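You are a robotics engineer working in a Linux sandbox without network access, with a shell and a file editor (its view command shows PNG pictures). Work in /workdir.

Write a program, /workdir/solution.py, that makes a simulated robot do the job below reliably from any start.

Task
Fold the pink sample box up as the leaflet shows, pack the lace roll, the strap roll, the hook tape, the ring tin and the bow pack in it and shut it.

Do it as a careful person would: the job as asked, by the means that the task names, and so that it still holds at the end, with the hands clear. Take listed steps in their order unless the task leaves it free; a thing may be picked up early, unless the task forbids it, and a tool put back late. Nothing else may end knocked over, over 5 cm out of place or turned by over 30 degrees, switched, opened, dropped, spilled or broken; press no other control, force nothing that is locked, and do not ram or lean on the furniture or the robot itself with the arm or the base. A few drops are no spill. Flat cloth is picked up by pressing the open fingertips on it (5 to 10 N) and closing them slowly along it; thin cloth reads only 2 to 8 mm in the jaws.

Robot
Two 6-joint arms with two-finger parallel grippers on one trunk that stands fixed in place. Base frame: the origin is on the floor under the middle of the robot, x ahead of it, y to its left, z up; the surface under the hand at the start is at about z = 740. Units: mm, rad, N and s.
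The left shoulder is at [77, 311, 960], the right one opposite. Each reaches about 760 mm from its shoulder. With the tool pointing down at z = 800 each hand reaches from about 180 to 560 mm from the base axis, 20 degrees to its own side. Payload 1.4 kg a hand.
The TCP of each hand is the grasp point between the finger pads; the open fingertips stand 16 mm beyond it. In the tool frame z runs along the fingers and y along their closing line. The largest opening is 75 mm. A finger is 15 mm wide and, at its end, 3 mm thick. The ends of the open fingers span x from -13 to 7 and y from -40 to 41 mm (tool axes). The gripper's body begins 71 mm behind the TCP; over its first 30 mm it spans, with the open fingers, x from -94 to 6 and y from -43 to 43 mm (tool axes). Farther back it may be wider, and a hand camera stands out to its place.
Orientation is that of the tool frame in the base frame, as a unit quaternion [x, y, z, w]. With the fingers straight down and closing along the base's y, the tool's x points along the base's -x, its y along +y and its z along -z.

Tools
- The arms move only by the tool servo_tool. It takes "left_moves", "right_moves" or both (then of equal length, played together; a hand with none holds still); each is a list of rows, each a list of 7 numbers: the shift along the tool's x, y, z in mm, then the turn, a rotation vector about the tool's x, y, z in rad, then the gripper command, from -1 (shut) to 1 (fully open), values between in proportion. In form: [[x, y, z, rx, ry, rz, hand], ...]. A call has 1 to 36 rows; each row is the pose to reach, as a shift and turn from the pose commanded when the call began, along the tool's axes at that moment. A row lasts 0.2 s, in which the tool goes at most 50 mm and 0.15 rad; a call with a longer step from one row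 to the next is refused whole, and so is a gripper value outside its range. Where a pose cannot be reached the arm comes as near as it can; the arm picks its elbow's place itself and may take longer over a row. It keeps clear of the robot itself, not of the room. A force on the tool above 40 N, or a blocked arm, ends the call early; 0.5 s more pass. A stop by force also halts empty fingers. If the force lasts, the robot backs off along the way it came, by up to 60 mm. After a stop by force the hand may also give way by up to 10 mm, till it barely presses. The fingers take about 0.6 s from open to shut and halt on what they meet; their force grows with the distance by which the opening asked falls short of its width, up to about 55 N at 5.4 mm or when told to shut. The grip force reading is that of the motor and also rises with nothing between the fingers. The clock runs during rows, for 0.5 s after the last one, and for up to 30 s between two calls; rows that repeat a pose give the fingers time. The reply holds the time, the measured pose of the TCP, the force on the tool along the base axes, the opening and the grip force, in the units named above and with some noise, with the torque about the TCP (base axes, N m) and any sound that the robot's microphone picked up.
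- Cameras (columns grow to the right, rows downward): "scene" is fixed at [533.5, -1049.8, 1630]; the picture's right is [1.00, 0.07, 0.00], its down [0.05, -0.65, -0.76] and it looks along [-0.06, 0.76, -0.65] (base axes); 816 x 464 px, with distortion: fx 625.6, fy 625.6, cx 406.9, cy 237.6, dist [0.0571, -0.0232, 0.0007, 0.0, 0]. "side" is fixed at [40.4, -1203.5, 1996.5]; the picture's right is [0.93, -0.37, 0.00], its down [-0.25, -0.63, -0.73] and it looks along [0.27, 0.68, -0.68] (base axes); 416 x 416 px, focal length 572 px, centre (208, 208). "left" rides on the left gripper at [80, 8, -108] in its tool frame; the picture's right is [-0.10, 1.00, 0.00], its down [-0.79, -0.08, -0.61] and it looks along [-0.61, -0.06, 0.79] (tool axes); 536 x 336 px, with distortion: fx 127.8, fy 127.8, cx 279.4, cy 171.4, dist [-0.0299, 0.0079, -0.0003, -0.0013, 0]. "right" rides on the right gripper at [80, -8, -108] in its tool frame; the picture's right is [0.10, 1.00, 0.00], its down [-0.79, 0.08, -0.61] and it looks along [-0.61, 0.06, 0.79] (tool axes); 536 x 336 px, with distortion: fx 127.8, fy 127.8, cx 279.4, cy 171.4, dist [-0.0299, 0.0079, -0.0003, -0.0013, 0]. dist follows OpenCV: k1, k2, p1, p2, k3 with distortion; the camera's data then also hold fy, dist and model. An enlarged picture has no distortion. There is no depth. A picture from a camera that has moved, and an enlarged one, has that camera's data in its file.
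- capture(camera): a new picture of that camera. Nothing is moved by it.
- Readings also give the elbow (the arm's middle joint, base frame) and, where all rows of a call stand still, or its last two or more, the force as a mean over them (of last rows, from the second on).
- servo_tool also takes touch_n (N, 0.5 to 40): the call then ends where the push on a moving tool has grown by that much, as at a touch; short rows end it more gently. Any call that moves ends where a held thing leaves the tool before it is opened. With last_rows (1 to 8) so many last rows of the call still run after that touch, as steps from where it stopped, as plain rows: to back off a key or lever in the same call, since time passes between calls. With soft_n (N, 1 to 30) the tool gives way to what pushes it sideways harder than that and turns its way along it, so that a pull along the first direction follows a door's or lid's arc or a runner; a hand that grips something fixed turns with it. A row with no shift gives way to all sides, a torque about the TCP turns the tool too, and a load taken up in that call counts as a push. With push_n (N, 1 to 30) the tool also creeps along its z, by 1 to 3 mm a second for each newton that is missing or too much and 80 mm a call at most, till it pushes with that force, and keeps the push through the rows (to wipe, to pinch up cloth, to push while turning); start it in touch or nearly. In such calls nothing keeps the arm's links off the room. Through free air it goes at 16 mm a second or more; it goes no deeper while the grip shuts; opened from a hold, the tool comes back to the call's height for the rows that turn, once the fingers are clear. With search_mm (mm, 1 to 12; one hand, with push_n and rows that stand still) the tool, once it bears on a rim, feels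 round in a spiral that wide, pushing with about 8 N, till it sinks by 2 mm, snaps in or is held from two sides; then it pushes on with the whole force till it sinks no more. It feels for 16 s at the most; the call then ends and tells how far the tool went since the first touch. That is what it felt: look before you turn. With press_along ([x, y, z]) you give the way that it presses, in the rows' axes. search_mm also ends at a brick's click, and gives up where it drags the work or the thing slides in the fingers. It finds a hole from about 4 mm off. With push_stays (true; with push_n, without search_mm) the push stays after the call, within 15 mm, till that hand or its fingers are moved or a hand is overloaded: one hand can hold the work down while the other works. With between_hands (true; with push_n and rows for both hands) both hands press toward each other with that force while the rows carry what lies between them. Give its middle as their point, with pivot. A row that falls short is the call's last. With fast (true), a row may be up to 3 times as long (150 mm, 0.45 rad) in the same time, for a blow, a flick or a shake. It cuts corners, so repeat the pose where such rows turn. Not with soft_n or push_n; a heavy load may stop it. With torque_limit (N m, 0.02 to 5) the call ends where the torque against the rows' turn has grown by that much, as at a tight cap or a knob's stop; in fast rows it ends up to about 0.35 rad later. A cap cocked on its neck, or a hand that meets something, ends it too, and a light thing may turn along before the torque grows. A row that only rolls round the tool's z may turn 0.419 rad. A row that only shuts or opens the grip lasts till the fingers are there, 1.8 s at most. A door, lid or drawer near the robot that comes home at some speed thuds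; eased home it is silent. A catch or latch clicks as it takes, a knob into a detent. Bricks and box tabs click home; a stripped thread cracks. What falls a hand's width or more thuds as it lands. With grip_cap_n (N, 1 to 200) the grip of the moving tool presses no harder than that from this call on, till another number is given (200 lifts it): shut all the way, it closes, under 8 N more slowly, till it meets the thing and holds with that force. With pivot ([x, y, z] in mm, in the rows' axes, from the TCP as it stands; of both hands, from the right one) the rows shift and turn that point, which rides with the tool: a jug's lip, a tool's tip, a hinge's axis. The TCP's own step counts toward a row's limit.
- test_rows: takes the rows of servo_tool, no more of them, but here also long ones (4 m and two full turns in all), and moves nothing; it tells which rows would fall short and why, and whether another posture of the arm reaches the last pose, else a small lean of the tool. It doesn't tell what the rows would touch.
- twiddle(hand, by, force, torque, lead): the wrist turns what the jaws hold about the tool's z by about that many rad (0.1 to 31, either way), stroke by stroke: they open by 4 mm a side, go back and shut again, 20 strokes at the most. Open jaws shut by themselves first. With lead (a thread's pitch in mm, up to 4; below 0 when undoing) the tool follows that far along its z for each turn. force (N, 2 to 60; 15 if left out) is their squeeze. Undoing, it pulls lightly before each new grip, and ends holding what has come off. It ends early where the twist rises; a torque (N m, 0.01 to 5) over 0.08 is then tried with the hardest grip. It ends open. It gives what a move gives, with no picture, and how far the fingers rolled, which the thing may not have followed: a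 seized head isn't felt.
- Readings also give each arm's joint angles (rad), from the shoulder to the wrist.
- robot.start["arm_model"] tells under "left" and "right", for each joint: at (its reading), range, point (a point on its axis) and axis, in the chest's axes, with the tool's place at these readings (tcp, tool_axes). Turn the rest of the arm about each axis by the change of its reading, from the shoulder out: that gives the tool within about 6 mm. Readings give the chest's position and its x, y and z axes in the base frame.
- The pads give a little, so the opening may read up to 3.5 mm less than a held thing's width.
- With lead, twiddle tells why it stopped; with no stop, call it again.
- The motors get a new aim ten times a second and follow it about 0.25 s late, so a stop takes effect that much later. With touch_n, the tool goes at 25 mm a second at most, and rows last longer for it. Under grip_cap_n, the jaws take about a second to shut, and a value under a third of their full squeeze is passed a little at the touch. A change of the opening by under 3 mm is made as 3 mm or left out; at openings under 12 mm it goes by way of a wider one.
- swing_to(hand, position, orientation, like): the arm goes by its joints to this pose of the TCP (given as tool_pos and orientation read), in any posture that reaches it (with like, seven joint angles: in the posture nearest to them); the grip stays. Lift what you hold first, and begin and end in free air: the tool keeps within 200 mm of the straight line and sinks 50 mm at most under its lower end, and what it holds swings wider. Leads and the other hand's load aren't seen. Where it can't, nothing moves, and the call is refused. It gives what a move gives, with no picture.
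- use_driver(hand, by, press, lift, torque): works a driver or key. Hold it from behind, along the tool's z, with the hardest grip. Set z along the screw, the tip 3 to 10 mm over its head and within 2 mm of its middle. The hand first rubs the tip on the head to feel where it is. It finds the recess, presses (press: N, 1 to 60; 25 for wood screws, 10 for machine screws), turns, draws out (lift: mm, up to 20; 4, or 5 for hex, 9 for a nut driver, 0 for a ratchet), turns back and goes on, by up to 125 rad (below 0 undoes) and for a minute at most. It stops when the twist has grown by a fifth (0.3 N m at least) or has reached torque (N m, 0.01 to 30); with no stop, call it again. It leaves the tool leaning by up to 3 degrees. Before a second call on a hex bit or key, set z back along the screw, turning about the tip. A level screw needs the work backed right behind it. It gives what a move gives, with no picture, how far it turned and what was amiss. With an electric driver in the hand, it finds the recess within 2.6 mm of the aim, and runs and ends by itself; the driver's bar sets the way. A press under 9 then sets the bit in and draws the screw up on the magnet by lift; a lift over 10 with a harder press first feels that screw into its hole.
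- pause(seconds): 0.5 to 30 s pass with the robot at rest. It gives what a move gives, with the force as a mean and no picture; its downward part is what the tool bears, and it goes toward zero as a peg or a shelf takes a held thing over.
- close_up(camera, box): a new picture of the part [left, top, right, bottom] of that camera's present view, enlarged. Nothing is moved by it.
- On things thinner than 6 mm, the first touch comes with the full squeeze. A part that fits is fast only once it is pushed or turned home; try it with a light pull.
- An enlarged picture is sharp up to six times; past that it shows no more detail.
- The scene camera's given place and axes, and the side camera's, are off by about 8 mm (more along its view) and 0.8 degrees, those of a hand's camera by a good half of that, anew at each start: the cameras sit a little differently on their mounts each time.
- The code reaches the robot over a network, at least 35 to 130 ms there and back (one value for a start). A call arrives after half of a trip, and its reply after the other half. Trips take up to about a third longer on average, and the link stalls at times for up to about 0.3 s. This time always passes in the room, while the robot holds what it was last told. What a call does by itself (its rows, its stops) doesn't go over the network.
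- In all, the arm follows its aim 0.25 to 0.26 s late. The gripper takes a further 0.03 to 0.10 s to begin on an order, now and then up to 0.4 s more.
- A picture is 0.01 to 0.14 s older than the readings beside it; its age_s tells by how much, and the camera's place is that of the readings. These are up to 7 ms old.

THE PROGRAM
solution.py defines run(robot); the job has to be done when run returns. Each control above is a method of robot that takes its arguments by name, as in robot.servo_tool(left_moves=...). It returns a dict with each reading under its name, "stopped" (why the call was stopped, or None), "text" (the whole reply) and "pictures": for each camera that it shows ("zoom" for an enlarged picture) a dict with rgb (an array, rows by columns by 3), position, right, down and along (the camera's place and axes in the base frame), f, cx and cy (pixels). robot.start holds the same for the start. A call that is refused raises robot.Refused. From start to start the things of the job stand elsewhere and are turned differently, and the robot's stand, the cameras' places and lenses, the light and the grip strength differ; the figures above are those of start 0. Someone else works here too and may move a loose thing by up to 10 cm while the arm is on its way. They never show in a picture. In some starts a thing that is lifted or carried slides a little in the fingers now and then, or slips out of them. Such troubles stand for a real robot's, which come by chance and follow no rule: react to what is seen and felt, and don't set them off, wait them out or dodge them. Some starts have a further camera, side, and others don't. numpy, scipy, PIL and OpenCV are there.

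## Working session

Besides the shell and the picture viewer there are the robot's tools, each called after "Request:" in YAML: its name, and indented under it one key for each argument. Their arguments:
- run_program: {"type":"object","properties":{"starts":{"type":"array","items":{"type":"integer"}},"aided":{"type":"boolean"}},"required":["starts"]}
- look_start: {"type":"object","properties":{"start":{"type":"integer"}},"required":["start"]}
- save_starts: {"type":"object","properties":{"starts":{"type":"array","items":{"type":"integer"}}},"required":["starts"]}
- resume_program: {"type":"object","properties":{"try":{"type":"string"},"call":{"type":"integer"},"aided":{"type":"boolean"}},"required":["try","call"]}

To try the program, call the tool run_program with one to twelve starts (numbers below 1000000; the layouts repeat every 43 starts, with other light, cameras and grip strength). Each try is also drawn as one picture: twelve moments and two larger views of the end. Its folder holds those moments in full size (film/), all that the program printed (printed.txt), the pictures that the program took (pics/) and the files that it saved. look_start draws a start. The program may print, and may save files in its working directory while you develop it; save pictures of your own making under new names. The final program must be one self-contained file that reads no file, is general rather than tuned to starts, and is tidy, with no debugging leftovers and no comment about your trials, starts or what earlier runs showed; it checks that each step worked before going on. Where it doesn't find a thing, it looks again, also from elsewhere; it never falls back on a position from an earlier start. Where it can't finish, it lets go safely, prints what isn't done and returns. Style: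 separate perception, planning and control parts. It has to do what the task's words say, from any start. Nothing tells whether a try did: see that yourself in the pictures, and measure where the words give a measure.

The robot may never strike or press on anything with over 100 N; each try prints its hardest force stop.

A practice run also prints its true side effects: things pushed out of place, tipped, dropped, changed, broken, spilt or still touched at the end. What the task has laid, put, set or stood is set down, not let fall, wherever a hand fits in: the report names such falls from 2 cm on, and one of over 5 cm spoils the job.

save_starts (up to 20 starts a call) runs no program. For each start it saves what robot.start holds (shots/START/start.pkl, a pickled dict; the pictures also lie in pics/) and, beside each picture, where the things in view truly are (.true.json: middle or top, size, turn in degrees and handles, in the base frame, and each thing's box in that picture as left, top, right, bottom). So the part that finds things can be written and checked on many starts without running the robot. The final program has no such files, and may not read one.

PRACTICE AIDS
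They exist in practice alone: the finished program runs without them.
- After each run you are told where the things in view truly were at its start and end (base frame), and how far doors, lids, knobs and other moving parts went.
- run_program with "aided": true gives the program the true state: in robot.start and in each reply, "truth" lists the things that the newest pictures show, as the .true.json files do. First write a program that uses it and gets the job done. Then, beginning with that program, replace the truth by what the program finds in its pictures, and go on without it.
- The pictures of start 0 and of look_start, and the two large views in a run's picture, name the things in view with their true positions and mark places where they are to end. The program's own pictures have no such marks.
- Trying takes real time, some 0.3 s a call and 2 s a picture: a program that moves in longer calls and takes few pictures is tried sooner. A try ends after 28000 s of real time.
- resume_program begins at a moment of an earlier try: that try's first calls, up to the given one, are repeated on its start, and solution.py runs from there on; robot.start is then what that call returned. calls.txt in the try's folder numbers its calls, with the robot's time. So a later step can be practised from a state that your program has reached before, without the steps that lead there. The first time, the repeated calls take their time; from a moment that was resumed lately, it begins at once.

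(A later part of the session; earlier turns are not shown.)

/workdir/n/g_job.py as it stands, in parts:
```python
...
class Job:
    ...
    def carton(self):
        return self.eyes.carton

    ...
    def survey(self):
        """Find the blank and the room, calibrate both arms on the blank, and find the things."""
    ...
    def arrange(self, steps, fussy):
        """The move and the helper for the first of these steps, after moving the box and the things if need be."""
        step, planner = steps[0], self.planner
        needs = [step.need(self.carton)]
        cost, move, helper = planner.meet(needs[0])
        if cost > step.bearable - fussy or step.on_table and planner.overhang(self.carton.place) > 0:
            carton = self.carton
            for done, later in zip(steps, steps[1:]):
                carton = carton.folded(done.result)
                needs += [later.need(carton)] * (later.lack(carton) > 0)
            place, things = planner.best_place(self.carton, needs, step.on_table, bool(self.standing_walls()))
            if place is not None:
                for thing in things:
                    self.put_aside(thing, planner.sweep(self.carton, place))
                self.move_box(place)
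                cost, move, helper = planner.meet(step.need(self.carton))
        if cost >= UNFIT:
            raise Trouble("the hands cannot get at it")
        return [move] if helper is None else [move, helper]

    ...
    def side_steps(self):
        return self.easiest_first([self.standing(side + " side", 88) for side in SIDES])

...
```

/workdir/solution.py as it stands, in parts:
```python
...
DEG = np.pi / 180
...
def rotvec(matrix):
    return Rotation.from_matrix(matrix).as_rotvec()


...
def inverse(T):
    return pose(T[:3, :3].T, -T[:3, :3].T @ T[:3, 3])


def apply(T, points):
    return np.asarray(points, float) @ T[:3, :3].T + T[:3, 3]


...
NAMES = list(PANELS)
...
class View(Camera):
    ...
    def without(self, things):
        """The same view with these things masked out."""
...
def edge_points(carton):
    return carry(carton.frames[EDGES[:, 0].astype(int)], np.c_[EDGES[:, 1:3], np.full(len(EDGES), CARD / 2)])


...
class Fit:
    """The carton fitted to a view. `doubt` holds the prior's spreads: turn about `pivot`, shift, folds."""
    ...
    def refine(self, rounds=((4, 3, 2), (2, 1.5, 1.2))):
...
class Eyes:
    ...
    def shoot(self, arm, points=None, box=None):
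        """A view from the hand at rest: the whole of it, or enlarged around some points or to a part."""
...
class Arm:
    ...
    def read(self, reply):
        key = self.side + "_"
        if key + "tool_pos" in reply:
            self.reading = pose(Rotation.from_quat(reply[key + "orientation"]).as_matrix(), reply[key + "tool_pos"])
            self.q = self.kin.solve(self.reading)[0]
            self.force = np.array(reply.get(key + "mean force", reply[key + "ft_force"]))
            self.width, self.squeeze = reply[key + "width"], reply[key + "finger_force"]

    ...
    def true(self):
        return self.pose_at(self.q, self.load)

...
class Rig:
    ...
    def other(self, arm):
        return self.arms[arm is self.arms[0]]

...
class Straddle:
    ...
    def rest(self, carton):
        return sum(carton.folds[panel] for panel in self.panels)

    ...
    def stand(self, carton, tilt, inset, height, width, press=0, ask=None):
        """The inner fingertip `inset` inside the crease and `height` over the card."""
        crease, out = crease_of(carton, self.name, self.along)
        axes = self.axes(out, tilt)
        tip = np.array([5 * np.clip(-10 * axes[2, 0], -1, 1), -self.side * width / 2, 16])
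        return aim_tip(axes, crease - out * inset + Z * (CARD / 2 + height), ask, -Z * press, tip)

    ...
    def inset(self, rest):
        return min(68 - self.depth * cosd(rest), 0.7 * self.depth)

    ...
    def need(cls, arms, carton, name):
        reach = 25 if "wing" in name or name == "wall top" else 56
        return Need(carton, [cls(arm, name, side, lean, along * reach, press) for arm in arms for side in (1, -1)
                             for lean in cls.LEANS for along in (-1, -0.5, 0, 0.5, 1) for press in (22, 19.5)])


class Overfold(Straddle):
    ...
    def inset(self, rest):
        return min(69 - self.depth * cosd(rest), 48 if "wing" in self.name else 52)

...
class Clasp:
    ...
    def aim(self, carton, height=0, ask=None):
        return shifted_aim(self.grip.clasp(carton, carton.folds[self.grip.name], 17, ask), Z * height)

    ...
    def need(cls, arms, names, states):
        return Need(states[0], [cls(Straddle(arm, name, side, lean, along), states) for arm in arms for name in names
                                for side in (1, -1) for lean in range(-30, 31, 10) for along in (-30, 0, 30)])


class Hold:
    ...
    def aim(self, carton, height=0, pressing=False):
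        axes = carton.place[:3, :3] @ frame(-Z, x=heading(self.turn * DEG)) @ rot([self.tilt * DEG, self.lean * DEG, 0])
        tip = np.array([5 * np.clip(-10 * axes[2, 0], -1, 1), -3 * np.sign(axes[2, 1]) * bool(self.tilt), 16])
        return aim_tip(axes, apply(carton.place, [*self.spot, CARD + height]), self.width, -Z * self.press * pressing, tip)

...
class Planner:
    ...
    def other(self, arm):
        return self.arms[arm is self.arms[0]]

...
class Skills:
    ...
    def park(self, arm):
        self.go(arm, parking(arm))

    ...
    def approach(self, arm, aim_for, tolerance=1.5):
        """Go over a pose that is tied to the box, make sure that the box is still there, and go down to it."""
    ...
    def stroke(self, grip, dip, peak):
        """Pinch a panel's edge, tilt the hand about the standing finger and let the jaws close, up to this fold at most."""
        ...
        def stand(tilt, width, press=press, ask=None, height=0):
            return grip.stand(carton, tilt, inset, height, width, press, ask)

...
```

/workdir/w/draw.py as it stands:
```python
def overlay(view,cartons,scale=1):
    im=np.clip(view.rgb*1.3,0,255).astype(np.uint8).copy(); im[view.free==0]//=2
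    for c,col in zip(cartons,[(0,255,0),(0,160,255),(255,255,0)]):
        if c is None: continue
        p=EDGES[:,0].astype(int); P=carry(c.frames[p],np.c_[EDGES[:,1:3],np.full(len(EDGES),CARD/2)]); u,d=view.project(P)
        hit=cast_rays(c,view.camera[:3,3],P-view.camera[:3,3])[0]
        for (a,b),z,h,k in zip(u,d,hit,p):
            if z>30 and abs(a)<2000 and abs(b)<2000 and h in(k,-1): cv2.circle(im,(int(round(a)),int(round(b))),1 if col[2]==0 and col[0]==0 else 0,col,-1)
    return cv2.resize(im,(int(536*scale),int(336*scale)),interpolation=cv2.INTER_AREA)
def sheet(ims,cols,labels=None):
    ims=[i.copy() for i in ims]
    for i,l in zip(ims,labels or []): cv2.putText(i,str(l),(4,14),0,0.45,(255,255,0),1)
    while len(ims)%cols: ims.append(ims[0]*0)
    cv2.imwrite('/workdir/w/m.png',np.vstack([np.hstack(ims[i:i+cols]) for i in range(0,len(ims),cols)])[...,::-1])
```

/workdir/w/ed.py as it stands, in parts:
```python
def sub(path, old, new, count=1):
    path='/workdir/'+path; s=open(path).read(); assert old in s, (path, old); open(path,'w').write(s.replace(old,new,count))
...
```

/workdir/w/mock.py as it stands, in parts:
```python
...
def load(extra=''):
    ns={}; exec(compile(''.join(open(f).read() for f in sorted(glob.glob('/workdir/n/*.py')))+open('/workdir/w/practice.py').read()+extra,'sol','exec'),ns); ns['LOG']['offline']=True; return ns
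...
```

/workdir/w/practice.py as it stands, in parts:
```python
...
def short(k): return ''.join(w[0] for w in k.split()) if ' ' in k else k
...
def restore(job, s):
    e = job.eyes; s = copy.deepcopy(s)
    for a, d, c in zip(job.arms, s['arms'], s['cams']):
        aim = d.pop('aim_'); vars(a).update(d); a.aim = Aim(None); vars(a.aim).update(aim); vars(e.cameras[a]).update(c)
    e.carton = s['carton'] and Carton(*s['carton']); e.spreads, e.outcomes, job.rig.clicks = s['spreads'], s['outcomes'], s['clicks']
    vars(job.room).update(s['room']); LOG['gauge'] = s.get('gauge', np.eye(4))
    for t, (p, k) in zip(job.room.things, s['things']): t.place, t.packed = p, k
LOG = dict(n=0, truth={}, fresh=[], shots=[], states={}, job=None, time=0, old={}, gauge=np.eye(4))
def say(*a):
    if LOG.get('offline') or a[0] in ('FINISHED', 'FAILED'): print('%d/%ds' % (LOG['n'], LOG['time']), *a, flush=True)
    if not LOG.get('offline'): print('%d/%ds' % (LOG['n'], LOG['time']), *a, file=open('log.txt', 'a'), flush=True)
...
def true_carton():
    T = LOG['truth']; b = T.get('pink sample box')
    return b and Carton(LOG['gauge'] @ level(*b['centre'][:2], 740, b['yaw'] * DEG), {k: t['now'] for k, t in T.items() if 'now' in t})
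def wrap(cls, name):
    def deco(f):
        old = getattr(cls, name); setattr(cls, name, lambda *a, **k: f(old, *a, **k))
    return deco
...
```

```bash
cd /workdir; sed -n 140,602p n/c_see.py
```

```text
# ---------------------------------------------------------------------------

def cut_edges():
    """Points along the cut edges as (panel, x, y, direction x, direction y); which sides of each panel are cut."""
    samples, cut = [], np.zeros(OUTLINES.shape[:2], bool)
    for index, panel in enumerate(PANELS.values()):
        flags = []
        for start, end, normal in zip(panel.corners, np.roll(panel.corners, -1, 0), panel.normals):
            count = max(1, int(length(end - start) / 5))
            points = start + np.outer((np.arange(count) + 0.5) / count, end - start)
            bare = outside(points + 0.3 * normal).min(0) > 0
            flags.append(bare.mean() > 0.5)
            on_tab = (points[:, 1] < -176) & (np.abs(np.abs(points[:, 0]) - 56) < 21)
            samples += [(index, *point, *unit(end - start)) for point in points[bare & ~on_tab & flags[-1]]]
        cut[index] = np.resize(flags, cut.shape[1])
    return np.array(samples), cut


EDGES, CUT_SIDES = cut_edges()
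# Each panel as a solid: planes (n, d), and whether each is pink. A cut shows the bare card.
SOLIDS = np.array([np.vstack([np.insert(sides, 2, 0, 1), [0, 0, 1, CARD], [0, 0, -1, 0]]) for sides in OUTLINES])
PINK_SIDES = np.c_[~CUT_SIDES, np.ones((len(PANELS), 2), bool)]


def hangs_on(name, crease):
    return name is not None and (name == crease or hangs_on(PANELS[name].parent, crease))


TURNED_BY = np.array([[hangs_on(name, crease) and crease != "base" for crease in NAMES] for name in NAMES])


def edge_points(carton):
    return carry(carton.frames[EDGES[:, 0].astype(int)], np.c_[EDGES[:, 1:3], np.full(len(EDGES), CARD / 2)])


def cast_rays(carton, origin, rays):
    """For each ray the panel that it meets first (-1: none), and whether it shows pink there."""
    normals = SOLIDS[..., :3] @ np.swapaxes(carton.frames[:, :3, :3], 1, 2)
    inside = SOLIDS[..., 3] + np.sum(normals * (carton.frames[:, None, :3, 3] - origin), -1)
    rates = normals.astype(np.float32) @ rays.reshape(-1, 3).T.astype(np.float32) + np.float32(1e-12)
    reach = inside[..., None].astype(np.float32) / rates
    entries = np.where(rates < 0, reach, -np.inf)
    near = entries.max(1)
    near[(near > np.where(rates > 0, reach, np.inf).min(1)) | (near < 0)] = np.inf
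    first, each = near.argmin(0), np.arange(near.shape[1])
    hit = np.isfinite(near[first, each])
    pink = hit & PINK_SIDES[first, entries[first, :, each].argmax(1)]
    return np.where(hit, first, -1).reshape(rays.shape[:-1]), pink.reshape(rays.shape[:-1])


class EdgeMatches:
    """Where, across each edge that should be in view, the picture looks as the model says it should."""

    HALF = 7            # pixels to either side of an edge that are compared

    def __init__(self, view, carton, pivot, reach):
        panels = EDGES[:, 0].astype(int)
        points = edge_points(carton)
        along = np.einsum("nij,nj->ni", carton.frames[panels, :3, :2], EDGES[:, 3:])
        pixels, depths = view.project(points)
        tangents = view.project(points + along)[0] - pixels
        keep = (depths > 40) & (length(tangents) * depths > 0.2 * view.f) & np.isfinite(view.sample(view.pink, pixels[None])[0])
        panels, points, pixels, depths = panels[keep], points[keep], pixels[keep], depths[keep]
        normals = unit(tangents[keep] @ [[0, 1], [-1, 0]])
        self.count = 0
        if len(panels) < 8:
            return

        def across(steps):
            return pixels[:, None] + normals[:, None] * steps[:, None]

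        fine = np.arange(-self.HALF - 2, self.HALF + 2.1, 0.5)
        hits, pink = cast_rays(carton, view.camera[:3, 3], view.rays(across(fine)))
        blur = np.exp(-0.5 * ((fine[:, None] - np.arange(-self.HALF, self.HALF + 1)) / 1.15) ** 2)
        expected = pink @ (blur / blur.sum(0))
        contrast = np.minimum(np.sum(expected ** 2, 1), np.sum((1 - expected) ** 2, 1))
        keep = (contrast > 0.5) & np.any(hits[:, np.abs(fine) < 2.6] == panels[:, None], 1)
        seen = view.sample(view.pink, across(np.arange(-reach - self.HALF - 1, reach + self.HALF + 2)))[keep]
        windows = np.lib.stride_tricks.sliding_window_view(seen, 2 * self.HALF + 1, 1)
        misfit = np.sum((windows - expected[keep, None]) ** 2, 2) / contrast[keep, None]
        before, here, after = misfit[:, :-2], misfit[:, 1:-1], misfit[:, 2:]
        dips = (here <= before) & (here < after)
        self.quality = np.where(dips, np.clip(1 - here, 0, 1), 0)
        self.offsets = np.arange(-reach, reach + 1) + np.where(dips, 0.5 * (before - after) / (before + after - 2 * here + 1e-9), 0)
        self.judged = np.isfinite(before + after)[:, reach]
        self.panels, self.pixels, self.count = panels[keep], pixels[keep], int(self.judged.sum())

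        # How each edge point moves across its edge with the box's turn about the pivot, its shift and each fold.
        points, normals = points[keep], normals[keep]
        slope = np.c_[normals * view.f, -np.sum(normals * (self.pixels - view.centre), 1)] / depths[keep, None] @ view.camera[:3, :3].T
        axes = np.einsum("pij,pj->pi", carton.frames[:, :3, :3], [panel.axis for panel in PANELS.values()])
        creases = carry(carton.frames, np.array([panel.crease for panel in PANELS.values()]))
        folding = np.sum(np.cross(axes, points[:, None] - creases) * slope[:, None], 2) * DEG * TURNED_BY[self.panels]
        self.slopes = np.c_[np.cross(points - pivot, slope), slope, folding]

    def assign(self, change, spread):
        """After a change of the model: how sure each edge's match is, and its offset."""
        weights = self.quality ** 2 * np.exp(-0.5 * ((self.offsets - (self.slopes @ change)[:, None]) / spread) ** 2)
        total = weights.sum(1) + 1e-12
        return total / (total + 0.15), np.sum(weights * self.offsets, 1) / total


class Fit:
    """The carton fitted to a view. `doubt` holds the prior's spreads: turn about `pivot`, shift, folds."""

    def __init__(self, view, prior, doubt, pivot, wide_search=True):
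        self.view, self.prior, self.doubt, self.pivot = view, prior, doubt, pivot
        self.x = np.zeros(len(doubt))
        self.covariance, self.support = np.diag(doubt ** 2), np.zeros(len(NAMES))
        self.share, self.stray, self.score = 0.0, 1.0, -np.inf
        self.refine(((16, 12, 9), (8, 6, 4), (4, 3, 2)) if wide_search else ((6, 4, 3), (3, 2, 2)))

    @property
    def carton(self):
        turn = rot(self.x[:3])
        move = pose(turn, self.pivot - turn @ self.pivot + self.x[3:6])
        return Carton(move @ self.prior.place, {name: self.prior.folds[name] + d for name, d in zip(NAMES, self.x[6:])})

    def refine(self, rounds=((4, 3, 2), (2, 1.5, 1.2))):
        for spreads in rounds:
            matches = EdgeMatches(self.view, self.carton, self.pivot + self.x[3:6], int(2 * spreads[0]) + 2)
            if matches.count < 8:
                return self
            change = np.zeros(len(self.x))
            for spread in np.repeat(spreads, 2):
                sure, offsets = matches.assign(change, spread)
                weighted = matches.slopes.T * sure / (1.5 + 0.5 * spread) ** 2
                self.covariance = np.linalg.inv(weighted @ matches.slopes + np.diag(self.doubt ** -2))
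                change = self.covariance @ (weighted @ offsets - self.x / self.doubt ** 2)
            self.x = self.x + change
        sure = matches.assign(change, 1.5)[0] * matches.judged
        self.share = sure.sum() / matches.count / 0.85
        self.support = np.bincount(matches.panels, sure, len(NAMES))
        self.score = sure.sum() - 0.3 * matches.count - 0.1 * self.stray_pixels() - 0.5 * np.sum((self.x / self.doubt) ** 2)
        return self

    def stray_pixels(self):
        """How many cells of a coarse grid are pink in the model but not in the picture, or the other way round."""
        view, (rows, columns) = self.view, self.view.free.shape
        pixels = np.stack(np.meshgrid(np.arange(2, columns, 6), np.arange(2, rows, 6)), -1)
        pink = cast_rays(self.carton, view.camera[:3, 3], view.rays(pixels))[1]
        self.stray = np.nansum(np.abs(view.sample(view.pink, pixels) - pink) > 0.7) / max(150, pink.sum())
        return self.stray * max(150, pink.sum())

    @property
    def good(self):
        return self.share > 0.5 and self.support.sum() > 18 and self.stray < 0.2

    @property
    def clean(self):
        return self.good and self.share > 0.78 and self.stray < 0.08


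def likely_places(view, carton, height, turns):
    """Places at which the carton's outline, as it shows from this view, covers the pink in the picture."""
    cell, middle = 6, apply(carton.place, [0, 60, 0])
    around = np.arange(-55, 56) * cell
    rays = plane_grid(middle[0] + around, middle[1] + around, height) - view.camera[:3, 3]
    template = with_rim(cast_rays(carton, view.camera[:3, 3], rays)[0] >= 0, 5)
    grid = plane_grid(np.arange(150, 760, cell), np.arange(-450, 520, cell), height)
    scores, found = np.nan_to_num(2 * view.from_above(view.pink, grid) - 1), []
    for turn in turns:
        response = match(scores, cv2.warpAffine(template, cv2.getRotationMatrix2D((55, 55), turn, 1), template.shape))
        found.append((response.max(), turn, response.argmax()))
    places = {}
    for _, turn, index in sorted(found, reverse=True):
        if len(places) < 3 and all(abs(wrapped((turn - other) * DEG)) > 15 * DEG for other in places):
            places[turn] = shifted(about(Z, middle, turn * DEG) @ carton.place, (grid.reshape(-1, 3)[index] - middle) * [1, 1, 0])
    return list(places.values())


# ---------------------------------------------------------------------------
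# Perception: the things to pack, the table and the leaflet
# ---------------------------------------------------------------------------

NEAREST_VIEW = 180      # nearer than this, the robot's own trunk hides the table


def likeness(view, thing, grid):
    """For points at the height of a thing's top: from -1 to 1, how much they look like it."""
    chroma = view.from_above(view.chroma, grid)
    if thing.name in COLOURS:
        apart = {name: length(chroma - colour) for name, colour in COLOURS.items()}
        own = apart.pop(thing.name)
        rest = np.min(list(apart.values()), 0)
        return np.clip(3 * (rest - own) / (rest + own), -1, 1)
    brightness, cell = view.from_above(view.brightness, grid), grid[1, 0, 0] - grid[0, 0, 0]
    ground = np.nan_to_num(brightness, nan=np.median(view.brightness[view.free > 0]))
    for operation, size in ((cv2.MORPH_OPEN, 16), (cv2.MORPH_CLOSE, 85)):
        ground = cv2.morphologyEx(ground, operation, np.ones((int(size / cell) | 1,) * 2))
    return np.clip(np.minimum(ground - brightness - 0.4, 0.3 - length(chroma)) / 0.15, -1, 1)


def silhouette(thing, place, eye, cell):
    """A template of the thing's outline, as seen from the eye and drawn at the height of its top."""
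    half, top = int((thing.radius + 45) / cell), apply(place, Z * thing.height)
    rays = thing.corners(place) - eye
    points = (eye + rays * (top[2] - eye[2]) / rays[:, 2:] - top)[:, 1::-1] / cell + half
    shape = np.zeros((2 * half + 1,) * 2, np.uint8)
    cv2.fillConvexPoly(shape, cv2.convexHull(np.int32(16 * points)), 1, shift=4)
    core = cv2.distanceTransform(shape, cv2.DIST_L2, 3) > 9 / cell
    return with_rim(shape, int(round(6 / cell))) - core


def find_thing(view, thing, xs, ys, floor):
    """How well (up to 1) the best match within these ranges fits, and the thing's place there."""
    place, yaws = level(np.mean(xs), np.mean(ys), floor, 0), np.arange(0, 180, 10) * DEG
    eye = place[:3, 3] + Z * 1e4
    for cell in (3, 1):
        margin = thing.radius + 40
        grid = plane_grid(np.arange(xs[0] - margin, xs[1] + margin, cell), np.arange(ys[0] - margin, ys[1] + margin, cell),
                          floor + thing.height)
        scores, inner = np.nan_to_num(likeness(view, thing, grid)).astype(np.float32), slice(int(margin / cell), -int(margin / cell))
        found = []
        for yaw in [0] if thing.is_round else yaws:
            response = match(scores, silhouette(thing, level(*place[:3, 3], yaw), eye, cell))[inner, inner]
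            found.append((response.max(), yaw, *grid[inner, inner].reshape(-1, 3)[response.argmax(), :2]))
        score, yaw, x, y = max(found)
        place, eye = level(x, y, floor, yaw), view.camera[:3, 3]
        xs, ys, yaws = (x - 18, x + 18), (y - 18, y + 18), yaw + np.arange(-14, 15, 2) * DEG
    return score, place


def find_rim(views, grid):
    """The first row of a grid along which (or nearly so) a sharp step runs, if any. Shadows are softer than rims."""
    steps = []
    for view in views:
        colours = view.from_above(np.dstack([view.brightness, view.chroma]), grid)
        colours[view.from_above(view.pink, grid) > 0.5] = np.nan
        change = colours[3:] - colours[:-3]
        steps.append(length(change[3:-3] - (change[6:] + change[:-6]) / 2))
    steps = np.ma.masked_invalid(np.hstack(steps))
    columns, profiles = np.tile(np.linspace(-1, 1, grid.shape[1]), len(views)), []
    for skew in np.arange(-9, 10, 1.5):
        rows = np.clip(np.arange(len(steps))[:, None] + np.round(skew * columns).astype(int), 0, len(steps) - 1)
        line = steps[rows, np.arange(len(columns))]
        profiles.append(np.ma.median(line, 1).filled(0) * (line.count(1) > 25))
    profile = np.max(profiles, 0) - np.min(profiles[len(profiles) // 2][:8])
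    if profile.max() < 0.06:
        return None
    first = np.argmax(profile > min(0.12, 0.6 * profile.max()))
    return first + profile[first:first + 9].argmax() + 4


def find_table(views, room):
    """The near edge and the two ends of the table on whose back part the leaflet stands."""
    xs = np.arange(room.leaflet_foot - 320, NEAREST_VIEW - 10, -2)[:85]
    near = find_rim(views, plane_grid(xs, np.arange(-380, 420, 8), room.height)) if len(xs) > 20 else None
    if near is None and room.leaflet_foot > NEAREST_VIEW + 440:
        return False
    room.near_edge, ys = NEAREST_VIEW if near is None else xs[near], np.arange(380, 860, 2.5)
    right, left = (find_rim(views, plane_grid(room.near_edge + np.arange(20, 380, 6), sign * ys, room.height).swapaxes(0, 1))
                   for sign in (-1, 1))
    if right and left:
        room.ends = -ys[right], ys[left]
    return bool(right and left)


def find_leaflet(views, room, middle):
    """The foot of the white board that stands behind this point of the table."""
    xs, ys = middle[0] + np.arange(0, 480, 3), np.arange(-480, 540, 3)
    votes = []
    for view in views:
        grid = plane_grid(xs, ys, room.height)
        brightness = view.from_above(view.brightness, grid)
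        table = brightness[:35][view.from_above(view.pink, grid)[:35] < 0.2]
        if len(table) > 300:
            votes.append(np.nan_to_num(np.sign(brightness - np.median(table) - 0.33)))
    white = cv2.morphologyEx(np.uint8(np.sum(votes + [np.zeros((len(xs), len(ys)))], 0) > 0), cv2.MORPH_CLOSE, np.ones((3, 3)))
    _, labels, stats, _ = cv2.connectedComponentsWithStats(white)
    if len(stats) < 2 or stats[1:, cv2.CC_STAT_AREA].max() < 600:
        return False
    board = labels == 1 + stats[1:, cv2.CC_STAT_AREA].argmax()
    first = np.where(board.any(0), xs[board.argmax(0)], np.inf)
    room.leaflet_foot = np.sort(first)[20]
    columns = ys[first < room.leaflet_foot + 45]
    room.leaflet_span = columns.min(), columns.max()
    return True


# ---------------------------------------------------------------------------
# Perception: the arms' calibration on the flat blank
# ---------------------------------------------------------------------------

class Calibration:
    """Finds how each arm truly stands: its mount, its joints' offsets and flex, and its camera's seat."""

    SPREADS = np.r_[[0.012] * 3, [0.045] * 3, [0.008] * 3, [3.5] * 3, [0.006] * 3, [3] * 3, 0.3 * LINK_FLEX + 1e-5]
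    SCATTER = np.diag(np.r_[[0.2 * DEG] * 3, [0.5] * 3] ** 2)       # what this model leaves unexplained

    def __init__(self, arms, height):
        self.arms, self.height = arms, height
        self.values = np.zeros(len(self.SPREADS) * len(arms) + 1)
        self.sightings, self.places, self.doubted = [], [], True

    def add(self, fit):
        """Take in one sighting of the blank. Two running that disagree with the rest mean that it has been moved."""
        view, place = fit.view, fit.carton.place
        whiten = np.linalg.inv(np.linalg.cholesky(fit.covariance[:6, :6] + self.SCATTER))
        sighting = [view, inverse(place) @ view.camera, whiten, len(self.places) - 1]
        self.sightings.append(sighting)
        before = self.values, self.places
        misses = self.solve() if self.places else None
        if misses is not None and misses.max() < 7:
            self.doubted = False
            return
        self.values, self.places = before
        if self.doubted:
            self.places = self.places + [[*place[:2, 3], yaw_of(place)]]
            sighting[3] += 1
        else:
            self.sightings.pop(int(misses.argmax()))
        self.doubted = not self.doubted
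        self.solve()

    def set(self, values):
        for arm, x in zip(self.arms, values[:-1].reshape(len(self.arms), -1) * self.SPREADS):
            arm.offsets, arm.eye, arm.mount, arm.flex = x[:6], twist(x[6:12]), twist(x[12:18]), LINK_FLEX + x[18:]
            arm.mount[:3, 3] += arm.kin.origin - arm.mount[:3, :3] @ arm.kin.origin

    def misses(self, values, places):
        self.set(values)
        blanks = [level(x, y, self.height + 10 * values[-1], yaw) for x, y, yaw in places]
        rows = np.zeros((len(self.sightings), 6))
        for arm in self.arms:
            mine = [i for i, sighting in enumerate(self.sightings) if sighting[0].arm is arm]
            if mine:
                views, cameras, whiten, epochs = zip(*(self.sightings[i] for i in mine))
                seen = np.array([blanks[epoch] for epoch in epochs]) @ cameras @ inverse(views[0].seat @ arm.eye)
                tools = arm.pose_at(np.array([view.q for view in views]))
                miss = np.c_[rotvec(tools[:, :3, :3] @ np.swapaxes(seen[:, :3, :3], 1, 2)), tools[:, :3, 3] - seen[:, :3, 3]]
                rows[mine] = np.einsum("nij,nj->ni", whiten, miss)
        return rows

    def solve(self):
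        """Fit all sightings; gives each one's miss, in standard deviations."""
        count, scale = len(self.values), np.array([10, 10, 0.03])

        def residuals(x):
            return np.r_[self.misses(x[:count], x[count:].reshape(-1, 3) * scale).ravel(), x[:count]]

        x = least_squares(residuals, np.r_[self.values, np.ravel(self.places / scale)], method="lm", xtol=1e-4, ftol=1e-4).x
        self.values, self.places = x[:count], list(x[count:].reshape(-1, 3) * scale)
        self.miss = length(self.misses(self.values, self.places))
        return self.miss

    @property
    def blank(self):
        x, y, yaw = self.places[-1]
        return level(x, y, self.height + 10 * self.values[-1], yaw)


# ---------------------------------------------------------------------------
# Perception: what the robot believes, kept up to date by looking
# ---------------------------------------------------------------------------

class Eyes:
    def __init__(self, rig):
        self.rig, self.room, self.carton = rig, Room(), None
        self.room.ends = min(-560, rig.arms[1].reading[1, 3] - 40), max(560, rig.arms[0].reading[1, 3] + 110)
        self.cameras = {arm: Camera(rig.robot.start["pictures"][arm.side], arm) for arm in rig.arms}
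        self.calibration = Calibration(rig.arms, self.room.height)
        self.spreads = np.full(len(NAMES), 0.6)         # how uncertain each fold is
        self.outcomes = [{}]

    def shoot(self, arm, points=None, box=None):
        """A view from the hand at rest: the whole of it, or enlarged around some points or to a part."""
        camera, other = self.cameras[arm].put(arm.true()), self.rig.other(arm)
        box = box or ([0, 0, *camera.shape[::-1]] if points is None else camera.box_around(points))
        for _ in range(3):
            before = arm.q
            picture = self.rig.call("close_up", camera=arm.side, box=box)["pictures"]["zoom"]
            if np.abs(arm.q - before).max() < 0.0015:
                break
        view = View(picture, arm)
        view.cover_balls(other.kin.balls(other.kin.solve(other.true())[0], BODY_BALLS))
        for part in gripper_parts(other.width):
            view.cover(apply(other.true(), part), 5)
        return view

    def scan(self, arm):
        """The whole view, and both halves of its clear part enlarged."""
        rows, columns = self.cameras[arm].shape
        return [self.shoot(arm)] + [self.shoot(arm, box=[int(left * columns), 0, int((left + 0.56) * columns), int(0.56 * rows)])
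                                    for left in (0, 0.44)]

    def sight_blank(self, view):
        """Find the flat blank in a view and calibrate the arm on it."""
        doubt = np.r_[[3 * DEG] * 3, [15] * 3, [0.05] * len(NAMES)]
        guess = self.carton or Carton(level(430, 60, self.room.height, 0))
        fits = [Fit(view, guess, doubt, view.tool[:3, 3]).refine()] if self.carton else []
        if not (fits and fits[0].clean):
            turns = range(-40, 41, 4) if self.carton else range(0, 360, 4)
            fits += [Fit(view, Carton(place), doubt, view.tool[:3, 3]).refine()
                     for place in likely_places(view, guess, self.room.height, turns)]
        fit = max(fits, key=lambda fit: fit.score)
        if fit.good:
            self.calibration.add(fit)
            self.carton = Carton(self.calibration.blank)
            self.room.height = self.carton.place[2, 3]
        return fit.good

    def expect(self, outcomes, spread):
        """The folds should now be about as in one of these outcomes, the likeliest first."""
        self.outcomes = [{name: outcome.get(name, self.carton.folds[name]) for other in outcomes for name in other}
                         for outcome in outcomes]
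        self.spreads[[NAMES.index(name) for name in self.outcomes[0]]] = spread

    def believe(self, carton):
        """What is packed goes along with the box."""
        for thing in self.room.things:
            if thing.packed:
                thing.place = carton.place @ inverse(self.carton.place) @ thing.place
        self.carton = carton

    def track(self, view, drift):
        """Fit the carton to a view; it may have shifted by about `drift`. False if it is not found there."""
        view, place = view.without(self.room.things), self.carton.place
        place = level(*place[:2, 3], self.room.height, yaw_of(place))

        def best_fit(place, drift):
            doubt = np.r_[0.4 * DEG, 0.4 * DEG, drift * DEG / 3, drift, drift, 1.2, self.spreads]
            return max((Fit(view, self.carton.folded(outcome).placed(place), doubt, place[:3, 3], wide_search)
                        for outcome in self.outcomes for wide_search in (False, True)), key=lambda fit: fit.score).refine()

        fit = best_fit(place, drift)
        if not fit.clean:
            places = likely_places(view, fit.carton.placed(place), self.room.height, range(-30, 31, 5))
            fit = max([fit] + [best_fit(place, 9) for place in places[:2]], key=lambda other: other.score + 8 * (other is fit))
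        self.fit = fit
        if fit.good:
            self.believe(fit.carton)
            touched = np.abs(list(self.carton.folds.values())) > 4
            self.spreads, self.outcomes = np.hypot(np.sqrt(np.diag(fit.covariance)[6:]), np.where(touched, 1.2, 0.3)), [{}]
        return fit.good

    def spot(self, view, thing, reach=None):
        """How well a thing is seen, and where: within `reach` of where it was, or anywhere on the table."""
        room = self.room
        xs, ys, floor = (room.near_edge, room.near_edge + 560), (room.ends[0] + 15, room.ends[1] - 15), room.height
        if reach:
            x, y, floor = thing.place[:3, 3]
            xs, ys = (x - reach, x + reach), (y - reach, y + reach)
        view = view.without(other for other in room.things if other is not thing)
        view.cover([(room.leaflet_foot + room.LEAFLET_LEAN * up, y, room.height + up) for y in room.leaflet_span for up in (0, 250)], 2)
        score, place = find_thing(view, thing, xs, ys, floor)
        if thing.place is not None and place[:3, 0] @ thing.place[:3, 0] < 0:
            place = place @ level(0, 0, 0, np.pi)
        return score, place

    def find_room(self, views):
        """The table and the leaflet, from some wide views. True if both are found."""
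        views = [view.renew() for view in views]
        return find_leaflet(views, self.room, self.carton.place[:3, 3]) and find_table(views, self.room)

    def find_things(self, views, things):
        """Look for things in some wide views; gives those that are not found."""
        for thing in things:
            thing.place = None
        for thing in sorted(things, key=lambda thing: -length(COLOURS.get(thing.name, (0, 0)))):
            score, place = max((self.spot(view, thing) for view in views), key=lambda found: found[0])
            thing.place, thing.score = place if score > 0.38 else None, score
        return [thing for thing in things if thing.place is None]
```

```bash
cd /workdir; cat src/t_truth.py | head -81; cat w/ed.py w/rp.py
```

```text
# ---- practice scaffolding ----
np.set_printoptions(precision=2, suppress=True, linewidth=200)
ITEMS = {"lace roll": (27, 24), "strap roll": (26, 18), "hook tape": (24, 28), "ring tin": (23.5, 20), "bow pack": (36, 22)}


class Room:
    def __init__(self):
        self.height = 740.0
        self.items = {}
        self.foot = 665

    def gap(self, balls, spare=None):
        least = np.min(self.foot + 0.3 * (balls[:, 2] - self.height) - balls[:, 0] - balls[:, 3]
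                       + np.maximum(0, np.abs(balls[:, 1] - 50) - 200))
        for name, p in self.items.items():
            if name != spare:
                r, h = ITEMS[name]
                d = np.hypot(np.maximum(0, np.hypot(*(balls[:, :2] - p[:2]).T) - r), np.maximum(0, balls[:, 2] - self.height - h))
                least = min(least, np.min(d - balls[:, 3]))
        return least


def project(c, P):
    P = np.asarray(P, float); sh = P.shape[:-1]; P = P.reshape(-1, 3) - np.array(c['position'])
    z = P @ np.array(c['along']); x = P @ np.array(c['right']) / z; y = P @ np.array(c['down']) / z
    if c.get('dist') is not None:
        k1, k2, p1, p2, k3 = c['dist']; r2 = x * x + y * y; g = 1 + k1 * r2 + k2 * r2 ** 2 + k3 * r2 ** 3
        x, y = x * g + 2 * p1 * x * y + p2 * (r2 + 2 * x * x), y * g + p1 * (r2 + 2 * y * y) + 2 * p2 * x * y
    return np.stack([c['f'] * x + c['cx'], c.get('fy', c['f']) * y + c['cy']], -1).reshape(sh + (2,))


def short(k): return ''.join(w[0] for w in k.split()) if ' ' in k else k


class TruthRig(Rig):
    def __init__(self, robot):
        self.truth = {}; self.n = 0
        super().__init__(robot)
        self.note('start', robot.start); self.n = 0
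        L, R = self.arms
        R.offsets = np.radians([-0.61, 0.1, -0.69, -3.54, -2.57, -1.31]); R.mount = twist(np.r_[np.radians([-0.09, -1.06, 0.12]), 2.15, -5.32, -1.5]); R.flex = np.radians([0, 0.06, 0.14, 0.57, 1.36, 0])
        L.offsets = np.radians([-0.44, -0.2, -0.05, 1.4, 0.69, 0.19]); L.mount = twist(np.r_[np.radians([0.16, -0.74, -0.27]), 18.77, 0.48, -2.77]); L.flex = np.radians([0, 0.04, 0.17, 0.84, 1.01, 0])
        L.resync(); R.resync()

    def note(self, name, r):
        self.n += 1
        for t in r.get('truth', []): self.truth[t['name'].replace('pink sample box ', '')] = t
        if name in ('servo_tool', 'pause'):
            extra = [l for l in r['text'].split('\n') if not l.startswith(('left_', 'right_', 'time_s', 'chest', 'stops so', 'left joints', 'right joints'))]
            if extra: print('NOTE', self.n, extra)


class TruthEyes:
    def __init__(self, rig):
        self.rig = rig; self.room = Room(); self.cam = pickle.loads(CAM0); self.carton = None; self.refresh()

    def refresh(self):
        T = self.rig.truth
        if 'pink sample box' not in T: return
        b = T['pink sample box']
        self.carton = Carton(pose(rot(Z * b['yaw'] * DEG), b['centre'][:2] + [740]), {k: t['now'] for k, t in T.items() if 'now' in t})
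        self.room.items = {k: np.array(T[k]['centre']) for k in ITEMS if k in T}

    def zoom(self, P, half, cam='scene'):
        c = self.cam[cam]; u, v = project(c, P); h = half * c['f'] / np.linalg.norm(np.array(P) - c['position']); H, W = c['shape']
        self.rig.call('close_up', camera=cam, box=[int(v) for v in [max(0, u - h), max(0, v - h), min(W, u + h), min(H, v + h)]])

    def look(self, tag='', arm=None, cam='scene', half=190):
        P = apply(self.carton.place, [0, getattr(self, 'focus', 0), 30]) if self.carton else [430, 50, 760]
        self.zoom(P, half, cam)
        if arm is not None and getattr(self, 'hand', False): self.rig.call('close_up', camera=arm.side, box=[160, 70, 400, 280])
        self.refresh()
        if tag:
            b = self.rig.truth['pink sample box']; Bi = inverse(self.carton.place)
            s = '' if arm is None else '%s F%s w%.1f/%.0f' % (apply(Bi @ arm.true(), arm.aim.tip).round(), (Bi[:3, :3] @ arm.force).round(), arm.width, arm.squeeze)
            now = {short(k): round(v) for k, v in self.carton.folds.items()}; old = getattr(self, 'old', now)
            print(self.rig.n, tag, s, ' '.join('%s=%d' % (k, v) for k, v in now.items() if v != old.get(k, 0)), '| box', *map(int, b['centre']), int(b['yaw']), b['tilt'] or '')
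            self.old = now
        return self.carton

def sub(path, old, new, count=1):
    path='/workdir/'+path; s=open(path).read(); assert old in s, (path, old); open(path,'w').write(s.replace(old,new,count))
def cut(path, a, b, new):
    path='/workdir/'+path; s=open(path).read(); i=s.index(a); j=s.index(b,i) if b else len(s); open(path,'w').write(s[:i]+new+s[j:])
"""Replay helpers: exec this; then R=Replay(run,start); R.view(i)"""
import sys,glob,pickle,cv2,numpy as np,copy
sys.path.insert(0,'/workdir/w'); import mock
ns=mock.load(open('/workdir/w/draw.py').read()); globals().update({k:v for k,v in ns.items() if not k.startswith('__') and k!='run'})
class Replay:
    def __init__(s,run,start=None):
        s.dir=glob.glob('/workdir/runs/%03d_start%s'%(run,'*' if start is None else start))[0]; s.start=int(s.dir.split('start')[-1])
        s.log=pickle.load(open(s.dir+'/log.pkl','rb')); s.shots=s.log['shots']
        s.job=Job(mock.Mock(s.start if s.start<20 else 0)); LOG['job']=s.job; s.eyes=s.job.eyes
        if 'kin' in s.log:
            for a,k in zip(s.job.arms,s.log['kin']): vars(a.kin).update(k)
    def index(s,n): return [x['n'] for x in s.shots].index(n)
    def view(s,i,calib=None):
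        x=s.shots[i]; LOG['job']=s.job; restore(s.job,x['state']); LOG['truth']=x['truth']; LOG['fresh']=x['fresh']; LOG['n']=x['n']
        if calib is not None:
            LOG['gauge']=calib.get('gauge',np.eye(4)); vars(s.job.room).update(calib['room'])
            for a,d in zip(s.job.arms,calib['arms']):
                for k in 'mount offsets flex eye cast'.split(): setattr(a,k,d[k])
        p=dict(x['picture']); p['rgb']=cv2.imdecode(p['rgb'],1); arm=s.job.arms[x['side']=='right']
        s.job.rig.call=lambda *a,**k: dict(pictures=dict(zoom=p))
        return s.eyes.shoot(arm)
```

```bash
cd /workdir; cat > w/mk.py <<'E'
"""mk.py [final] | [extra.py] [run:start:call] : build solution.py"""
import sys,glob,pickle,zlib,base64
parts=''.join(open(f).read() for f in sorted(glob.glob('/workdir/n/*.py')))
if sys.argv[1:]!=['final']:
    parts+=open('/workdir/w/practice.py').read()
    for a in sys.argv[1:]:
        if ':' in a:
            r,st,n=map(int,a.split(':')); s=pickle.load(open('/workdir/runs/%03d_start%d/log.pkl'%(r,st),'rb'))['states'][n]
            parts+='RESUME=%r\n'%base64.b64encode(zlib.compress(pickle.dumps(s)))
        else: parts+=open(a).read()
open('/workdir/solution.py','w').write(parts)
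E
cat > w/verbose.py <<'E'

def peek(arm, tag=''):
    """Where the fingertips are, by the camera against the true carton."""
    e = LOG['job'].eyes; v = e.shoot(arm, edge_points(e.carton)); t = true_carton()
    doubt = np.r_[[2 * DEG] * 3, [8] * 3, [0.3] * len(NAMES)]
    f = Fit(v.without(e.room.things), t, doubt, v.tool[:3, 3]).refine()
    T = inverse(f.carton.place) @ v.tool; R = inverse(t.place) @ v.tool
    tips = lambda T: apply(T, [[0, s * arm.width / 2, 16] for s in (1, -1)])
    say('     peek', tag, '%.2f' % f.share, 'cam', *tips(T), 'read', *tips(R), ' '.join('%s=%.0f' % (short(k), a) for k, a in t.folds.items() if abs(a) > 1), 'box', t.place[:2, 3])
VERBOSE = [False]
@wrap(Rig, 'move')
def _(old, self, paths, **k):
    try: return old(self, paths, **k)
    finally:
        if VERBOSE[0]:
            for a in paths:
                P = LOG['job'].carton.place; Pi = inverse(P)
                say('    mv', a.side[0], 'tip', apply(Pi @ a.true(), a.aim.tip), 'aim', apply(Pi @ a.aim.tool, a.aim.tip), 'rot', Pi[:3, :3] @ rotvec(a.true()[:3, :3] @ a.aim.tool[:3, :3].T) / DEG,
                    'F', (Pi[:3, :3] @ a.force).round(), 'w %.1f/%.0f ask %.0f' % (a.width, a.squeeze, a.opening))
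                if VERBOSE[0] > 1 and a.aim.force.any(): peek(a)
E
cat > w/y2.py <<'E'

def main(job):
    job.survey()
    steps = job.side_steps()
    grip = job.arrange(steps, 0)[0]; arm = grip.arm; sk = job.skills
    sk.park(job.rig.other(arm))
    sk.approach(arm, lambda carton: grip.stand(carton, 0, grip.inset(grip.rest(carton)), 30, 75, ask=75), 3)
    VERBOSE[0] = 2
    for dip in (3, 5): sk.stroke(grip, dip, 128)
E
python3 - <<'E'
exec(open('/workdir/w/ed.py').read())
sub('n/g_job.py','''                needs += [later.need(carton)] * (later.lack(carton) > 0)
''','''                if later.lack(carton) > 0:
                    needs.append(later.need(carton))
''')
E
python3 w/mk.py w/verbose.py w/y2.py 57:8:66
```

```text
(no output)
```

Request:
resume_program:
  try: "057_start8"
  call: 66
  aided: true

```text
start 8: the program ran to its end; ended at 121 s after 2 calls; force stops 0; side effects: none; picture: runs/058_start8/film.png
truly, at the start (base frame, mm): pink sample box middle [437.0, 170.0, 741.0], turned 17.0 degrees; lace roll middle [688.0, 434.0, 752.0], turned 0.0 degrees; pink sample box inside top [436.0, 172.0, 743.0], turned 17.0 degrees; strap roll middle [524.0, 506.0, 749.0], turned -83.0 degrees; hook tape middle [338.0, -212.0, 754.0], turned -118.0 degrees; ring tin middle [365.0, -137.0, 750.0], turned -81.0 degrees; bow pack middle [412.0, -317.0, 751.0], turned -5.0 degrees; pink sample box left back ear middle [288.0, 232.0, 741.0], turned to 0.0 degrees (shut 90.0, open 0.0); pink sample box left side middle [318.0, 133.0, 741.0], turned to 0.0 degrees (shut 90.0, open 0.0); pink sample box back wall middle [406.0, 270.0, 741.0], turned to -0.0 degrees (shut 90.0, open 0.0); pink sample box left front ear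 middle [350.0, 31.0, 741.0], turned to -0.0 degrees (shut 90.0, open 0.0); pink sample box left lid wing middle [266.0, 333.0, 741.0], turned to 0.0 degrees (shut 90.0, open 0.0); pink sample box lid middle [376.0, 364.0, 741.0], turned to -0.0 degrees (shut 90.0, open 0.0); pink sample box front wall middle [468.0, 71.0, 741.0], turned to -0.0 degrees (shut 90.0, open 0.0); pink sample box right back ear middle [524.0, 306.0, 741.0], turned to 0.0 degrees (shut 90.0, open 0.0); pink sample box wall top middle [476.0, 46.0, 741.0], turned to -0.0 degrees (shut 90.0, open 0.0)
truly, at the end (base frame, mm): pink sample box middle [437.0, 170.0, 741.0], turned 17.0 degrees; lace roll middle [688.0, 434.0, 752.0], turned 0.0 degrees; pink sample box inside top [436.0, 172.0, 743.0], turned 17.0 degrees; strap roll middle [524.0, 506.0, 749.0], turned -83.0 degrees; hook tape middle [338.0, -212.0, 754.0], turned -118.0 degrees; ring tin middle [365.0, -137.0, 750.0], turned -81.0 degrees; bow pack middle [412.0, -317.0, 751.0], turned -5.0 degrees; pink sample box left side middle [318.0, 133.0, 741.0], turned to 0.0 degrees (shut 90.0, open 0.0); pink sample box left back ear middle [288.0, 232.0, 741.0], turned to 0.0 degrees (shut 90.0, open 0.0); pink sample box left front ear middle [350.0, 31.0, 741.0], turned to -0.0 degrees (shut 90.0, open 0.0); pink sample box front wall middle [468.0, 71.0, 741.0], turned to -0.0 degrees (shut 90.0, open 0.0); pink sample box back wall middle [406.0, 270.0, 741.0], turned to -0.0 degrees (shut 90.0, open 0.0); pink sample box wall top middle [476.0, 46.0, 741.0], turned to -0.0 degrees (shut 90.0, open 0.0); pink sample box inner wall middle [483.0, 22.0, 741.0], turned to 0.0 degrees (shut 90.0, open 0.0); pink sample box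 left lid wing middle [266.0, 333.0, 741.0], turned to 0.0 degrees (shut 90.0, open 0.0); pink sample box lid middle [376.0, 364.0, 741.0], turned to -0.0 degrees (shut 90.0, open 0.0)
truly, parts that move: pink sample box left back ear turns from 90 (shut) to 0 (open) degrees: 0 at the start, 0 to 0 on the way, 0 at the end; pink sample box left side turns from 90 (shut) to 0 (open) degrees: 0 at the start, 0 to 0 on the way, 0 at the end; pink sample box back wall turns from 90 (shut) to 0 (open) degrees: -0 at the start, -0 to -0 on the way, -0 at the end; pink sample box left front ear turns from 90 (shut) to 0 (open) degrees: -0 at the start, -0 to -0 on the way, -0 at the end; pink sample box left lid wing turns from 90 (shut) to 0 (open) degrees: 0 at the start, 0 to 0 on the way, 0 at the end; pink sample box lid turns from 90 (shut) to 0 (open) degrees: -0 at the start, -0 to -0 on the way, -0 at the end; pink sample box front wall turns from 90 (shut) to 0 (open) degrees: -0 at the start, -0 to -0 on the way, -0 at the end; pink sample box right back ear turns from 90 (shut) to 0 (open) degrees: 0 at the start, 0 to 0 on the way, 0 at the end
Traceback (most recent call last):
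  File "solution.py", line 2523, in run
    main(job); say('FINISHED')
    ~~~~^^^^^
  File "solution.py", line 2556, in main
    sk.approach(arm, lambda carton: grip.stand(carton, 0, grip.inset(grip.rest(carton)), 30, 75, ask=75), 3)
    ~~~~~~~~~~~^^^^^^^^^^^^^^^^^^^^^^^^^^^^^^^^^^^^^^^^^^^^^^^^^^^^^^^^^^^^^^^^^^^^^^^^^^^^^^^^^^^^^^^^^^^^^
  File "solution.py", line 1837, in approach
    carton = self.look(arm)
  File "solution.py", line 1829, in look
    if not (eyes.track(eyes.shoot(arm, edge_points(self.carton)), drift) or eyes.track(eyes.shoot(arm), 3 * drift)):
                       ~~~~~~~~~~^^^^^^^^^^^^^^^^^^^^^^^^^^^^^^^
  File "solution.py", line 2412, in <lambda>
    old = getattr(cls, name); setattr(cls, name, lambda *a, **k: f(old, *a, **k))
                                                                 ~^^^^^^^^^^^^^^
  File "solution.py", line 2426, in _
    v = old(self, arm, points, box)
  File "solution.py", line 892, in shoot
    camera, other = self.cameras[arm].put(arm.true()), self.rig.other(arm)
                    ~~~~~~~~~~~~~~~~~~~~~^^^^^^^^^^^^
  File "solution.py", line 417, in put
    self.tool, self.camera = tool, tool @ self.seat @ self.arm.eye
                                                      ^^^^^^^^
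AttributeError: 'Camera' object has no attribute 'arm'
```

```bash
cd /workdir; python3 - <<'E'
exec(open('/workdir/w/ed.py').read())
sub('w/practice.py',"vars(e.cameras[a]).update(c)","vars(e.cameras[a]).update(c, arm=a)")
E
python3 w/mk.py w/verbose.py w/y2.py 57:8:66
```

```text
(no output)
```

Request:
resume_program:
  try: "057_start8"
  call: 66
  aided: true

```text
start 8: the program ran to its end; ended at 152 s after 30 calls; force stops 0; side effects: none; picture: runs/059_start8/film.png
truly, at the start (base frame, mm): pink sample box middle [437.0, 170.0, 741.0], turned 17.0 degrees; lace roll middle [688.0, 434.0, 752.0], turned 0.0 degrees; pink sample box inside top [436.0, 172.0, 743.0], turned 17.0 degrees; strap roll middle [524.0, 506.0, 749.0], turned -83.0 degrees; hook tape middle [338.0, -212.0, 754.0], turned -118.0 degrees; ring tin middle [365.0, -137.0, 750.0], turned -81.0 degrees; bow pack middle [412.0, -317.0, 751.0], turned -5.0 degrees; pink sample box left back ear middle [288.0, 232.0, 741.0], turned to 0.0 degrees (shut 90.0, open 0.0); pink sample box left side middle [318.0, 133.0, 741.0], turned to 0.0 degrees (shut 90.0, open 0.0); pink sample box back wall middle [406.0, 270.0, 741.0], turned to -0.0 degrees (shut 90.0, open 0.0); pink sample box left front ear middle [350.0, 31.0, 741.0], turned to -0.0 degrees (shut 90.0, open 0.0); pink sample box left lid wing middle [266.0, 333.0, 741.0], turned to 0.0 degrees (shut 90.0, open 0.0); pink sample box lid middle [376.0, 364.0, 741.0], turned to -0.0 degrees (shut 90.0, open 0.0); pink sample box front wall middle [468.0, 71.0, 741.0], turned to -0.0 degrees (shut 90.0, open 0.0); pink sample box right back ear middle [524.0, 306.0, 741.0], turned to 0.0 degrees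 (shut 90.0, open 0.0); pink sample box wall top middle [476.0, 46.0, 741.0], turned to -0.0 degrees (shut 90.0, open 0.0)
truly, at the end (base frame, mm): pink sample box middle [431.0, 167.0, 742.0], turned 17.0 degrees; lace roll middle [688.0, 434.0, 752.0], turned 0.0 degrees; pink sample box inside top [431.0, 169.0, 743.0], turned 17.0 degrees; strap roll middle [524.0, 506.0, 749.0], turned -83.0 degrees; hook tape middle [338.0, -212.0, 754.0], turned -118.0 degrees; ring tin middle [365.0, -137.0, 750.0], turned -81.0 degrees; bow pack middle [412.0, -317.0, 751.0], turned -5.0 degrees; pink sample box left side middle [313.0, 131.0, 744.0], turned to 6.1 degrees (shut 90.0, open 0.0); pink sample box left back ear middle [283.0, 231.0, 744.0], turned to 0.0 degrees (shut 90.0, open 0.0); pink sample box left front ear middle [344.0, 29.0, 744.0], turned to 0.0 degrees (shut 90.0, open 0.0); pink sample box back wall middle [401.0, 267.0, 742.0], turned to 0.0 degrees (shut 90.0, open 0.0); pink sample box front wall middle [462.0, 68.0, 742.0], turned to 0.0 degrees (shut 90.0, open 0.0); pink sample box wall top middle [469.0, 43.0, 742.0], turned to -0.0 degrees (shut 90.0, open 0.0); pink sample box inner wall middle [477.0, 19.0, 742.0], turned to -0.0 degrees (shut 90.0, open 0.0); pink sample box left lid wing middle [262.0, 331.0, 742.0], turned to 0.0 degrees (shut 90.0, open 0.0); pink sample box lid middle [372.0, 362.0, 742.0], turned to -0.0 degrees (shut 90.0, open 0.0)
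truly, parts that move: pink sample box left back ear turns from 90 (shut) to 0 (open) degrees: 0 at the start, 0 to 0 on the way, 0 at the end; pink sample box left side turns from 90 (shut) to 0 (open) degrees: 0 at the start, 0 to 6.1 on the way, 6.1 at the end; pink sample box back wall turns from 90 (shut) to 0 (open) degrees: -0 at the start, -0 to -0 on the way, 0 at the end; pink sample box left front ear turns from 90 (shut) to 0 (open) degrees: -0 at the start, -0 to -0 on the way, 0 at the end; pink sample box left lid wing turns from 90 (shut) to 0 (open) degrees: 0 at the start, 0 to 0 on the way, 0 at the end; pink sample box lid turns from 90 (shut) to 0 (open) degrees: -0 at the start, -0 to -0 on the way, -0 at the end; pink sample box front wall turns from 90 (shut) to 0 (open) degrees: -0 at the start, -0 to -0 on the way, 0 at the end; pink sample box right back ear turns from 90 (shut) to 0 (open) degrees: 0 at the start, 0 to 0 on the way, 0 at the end
96/152s FINISHED
```

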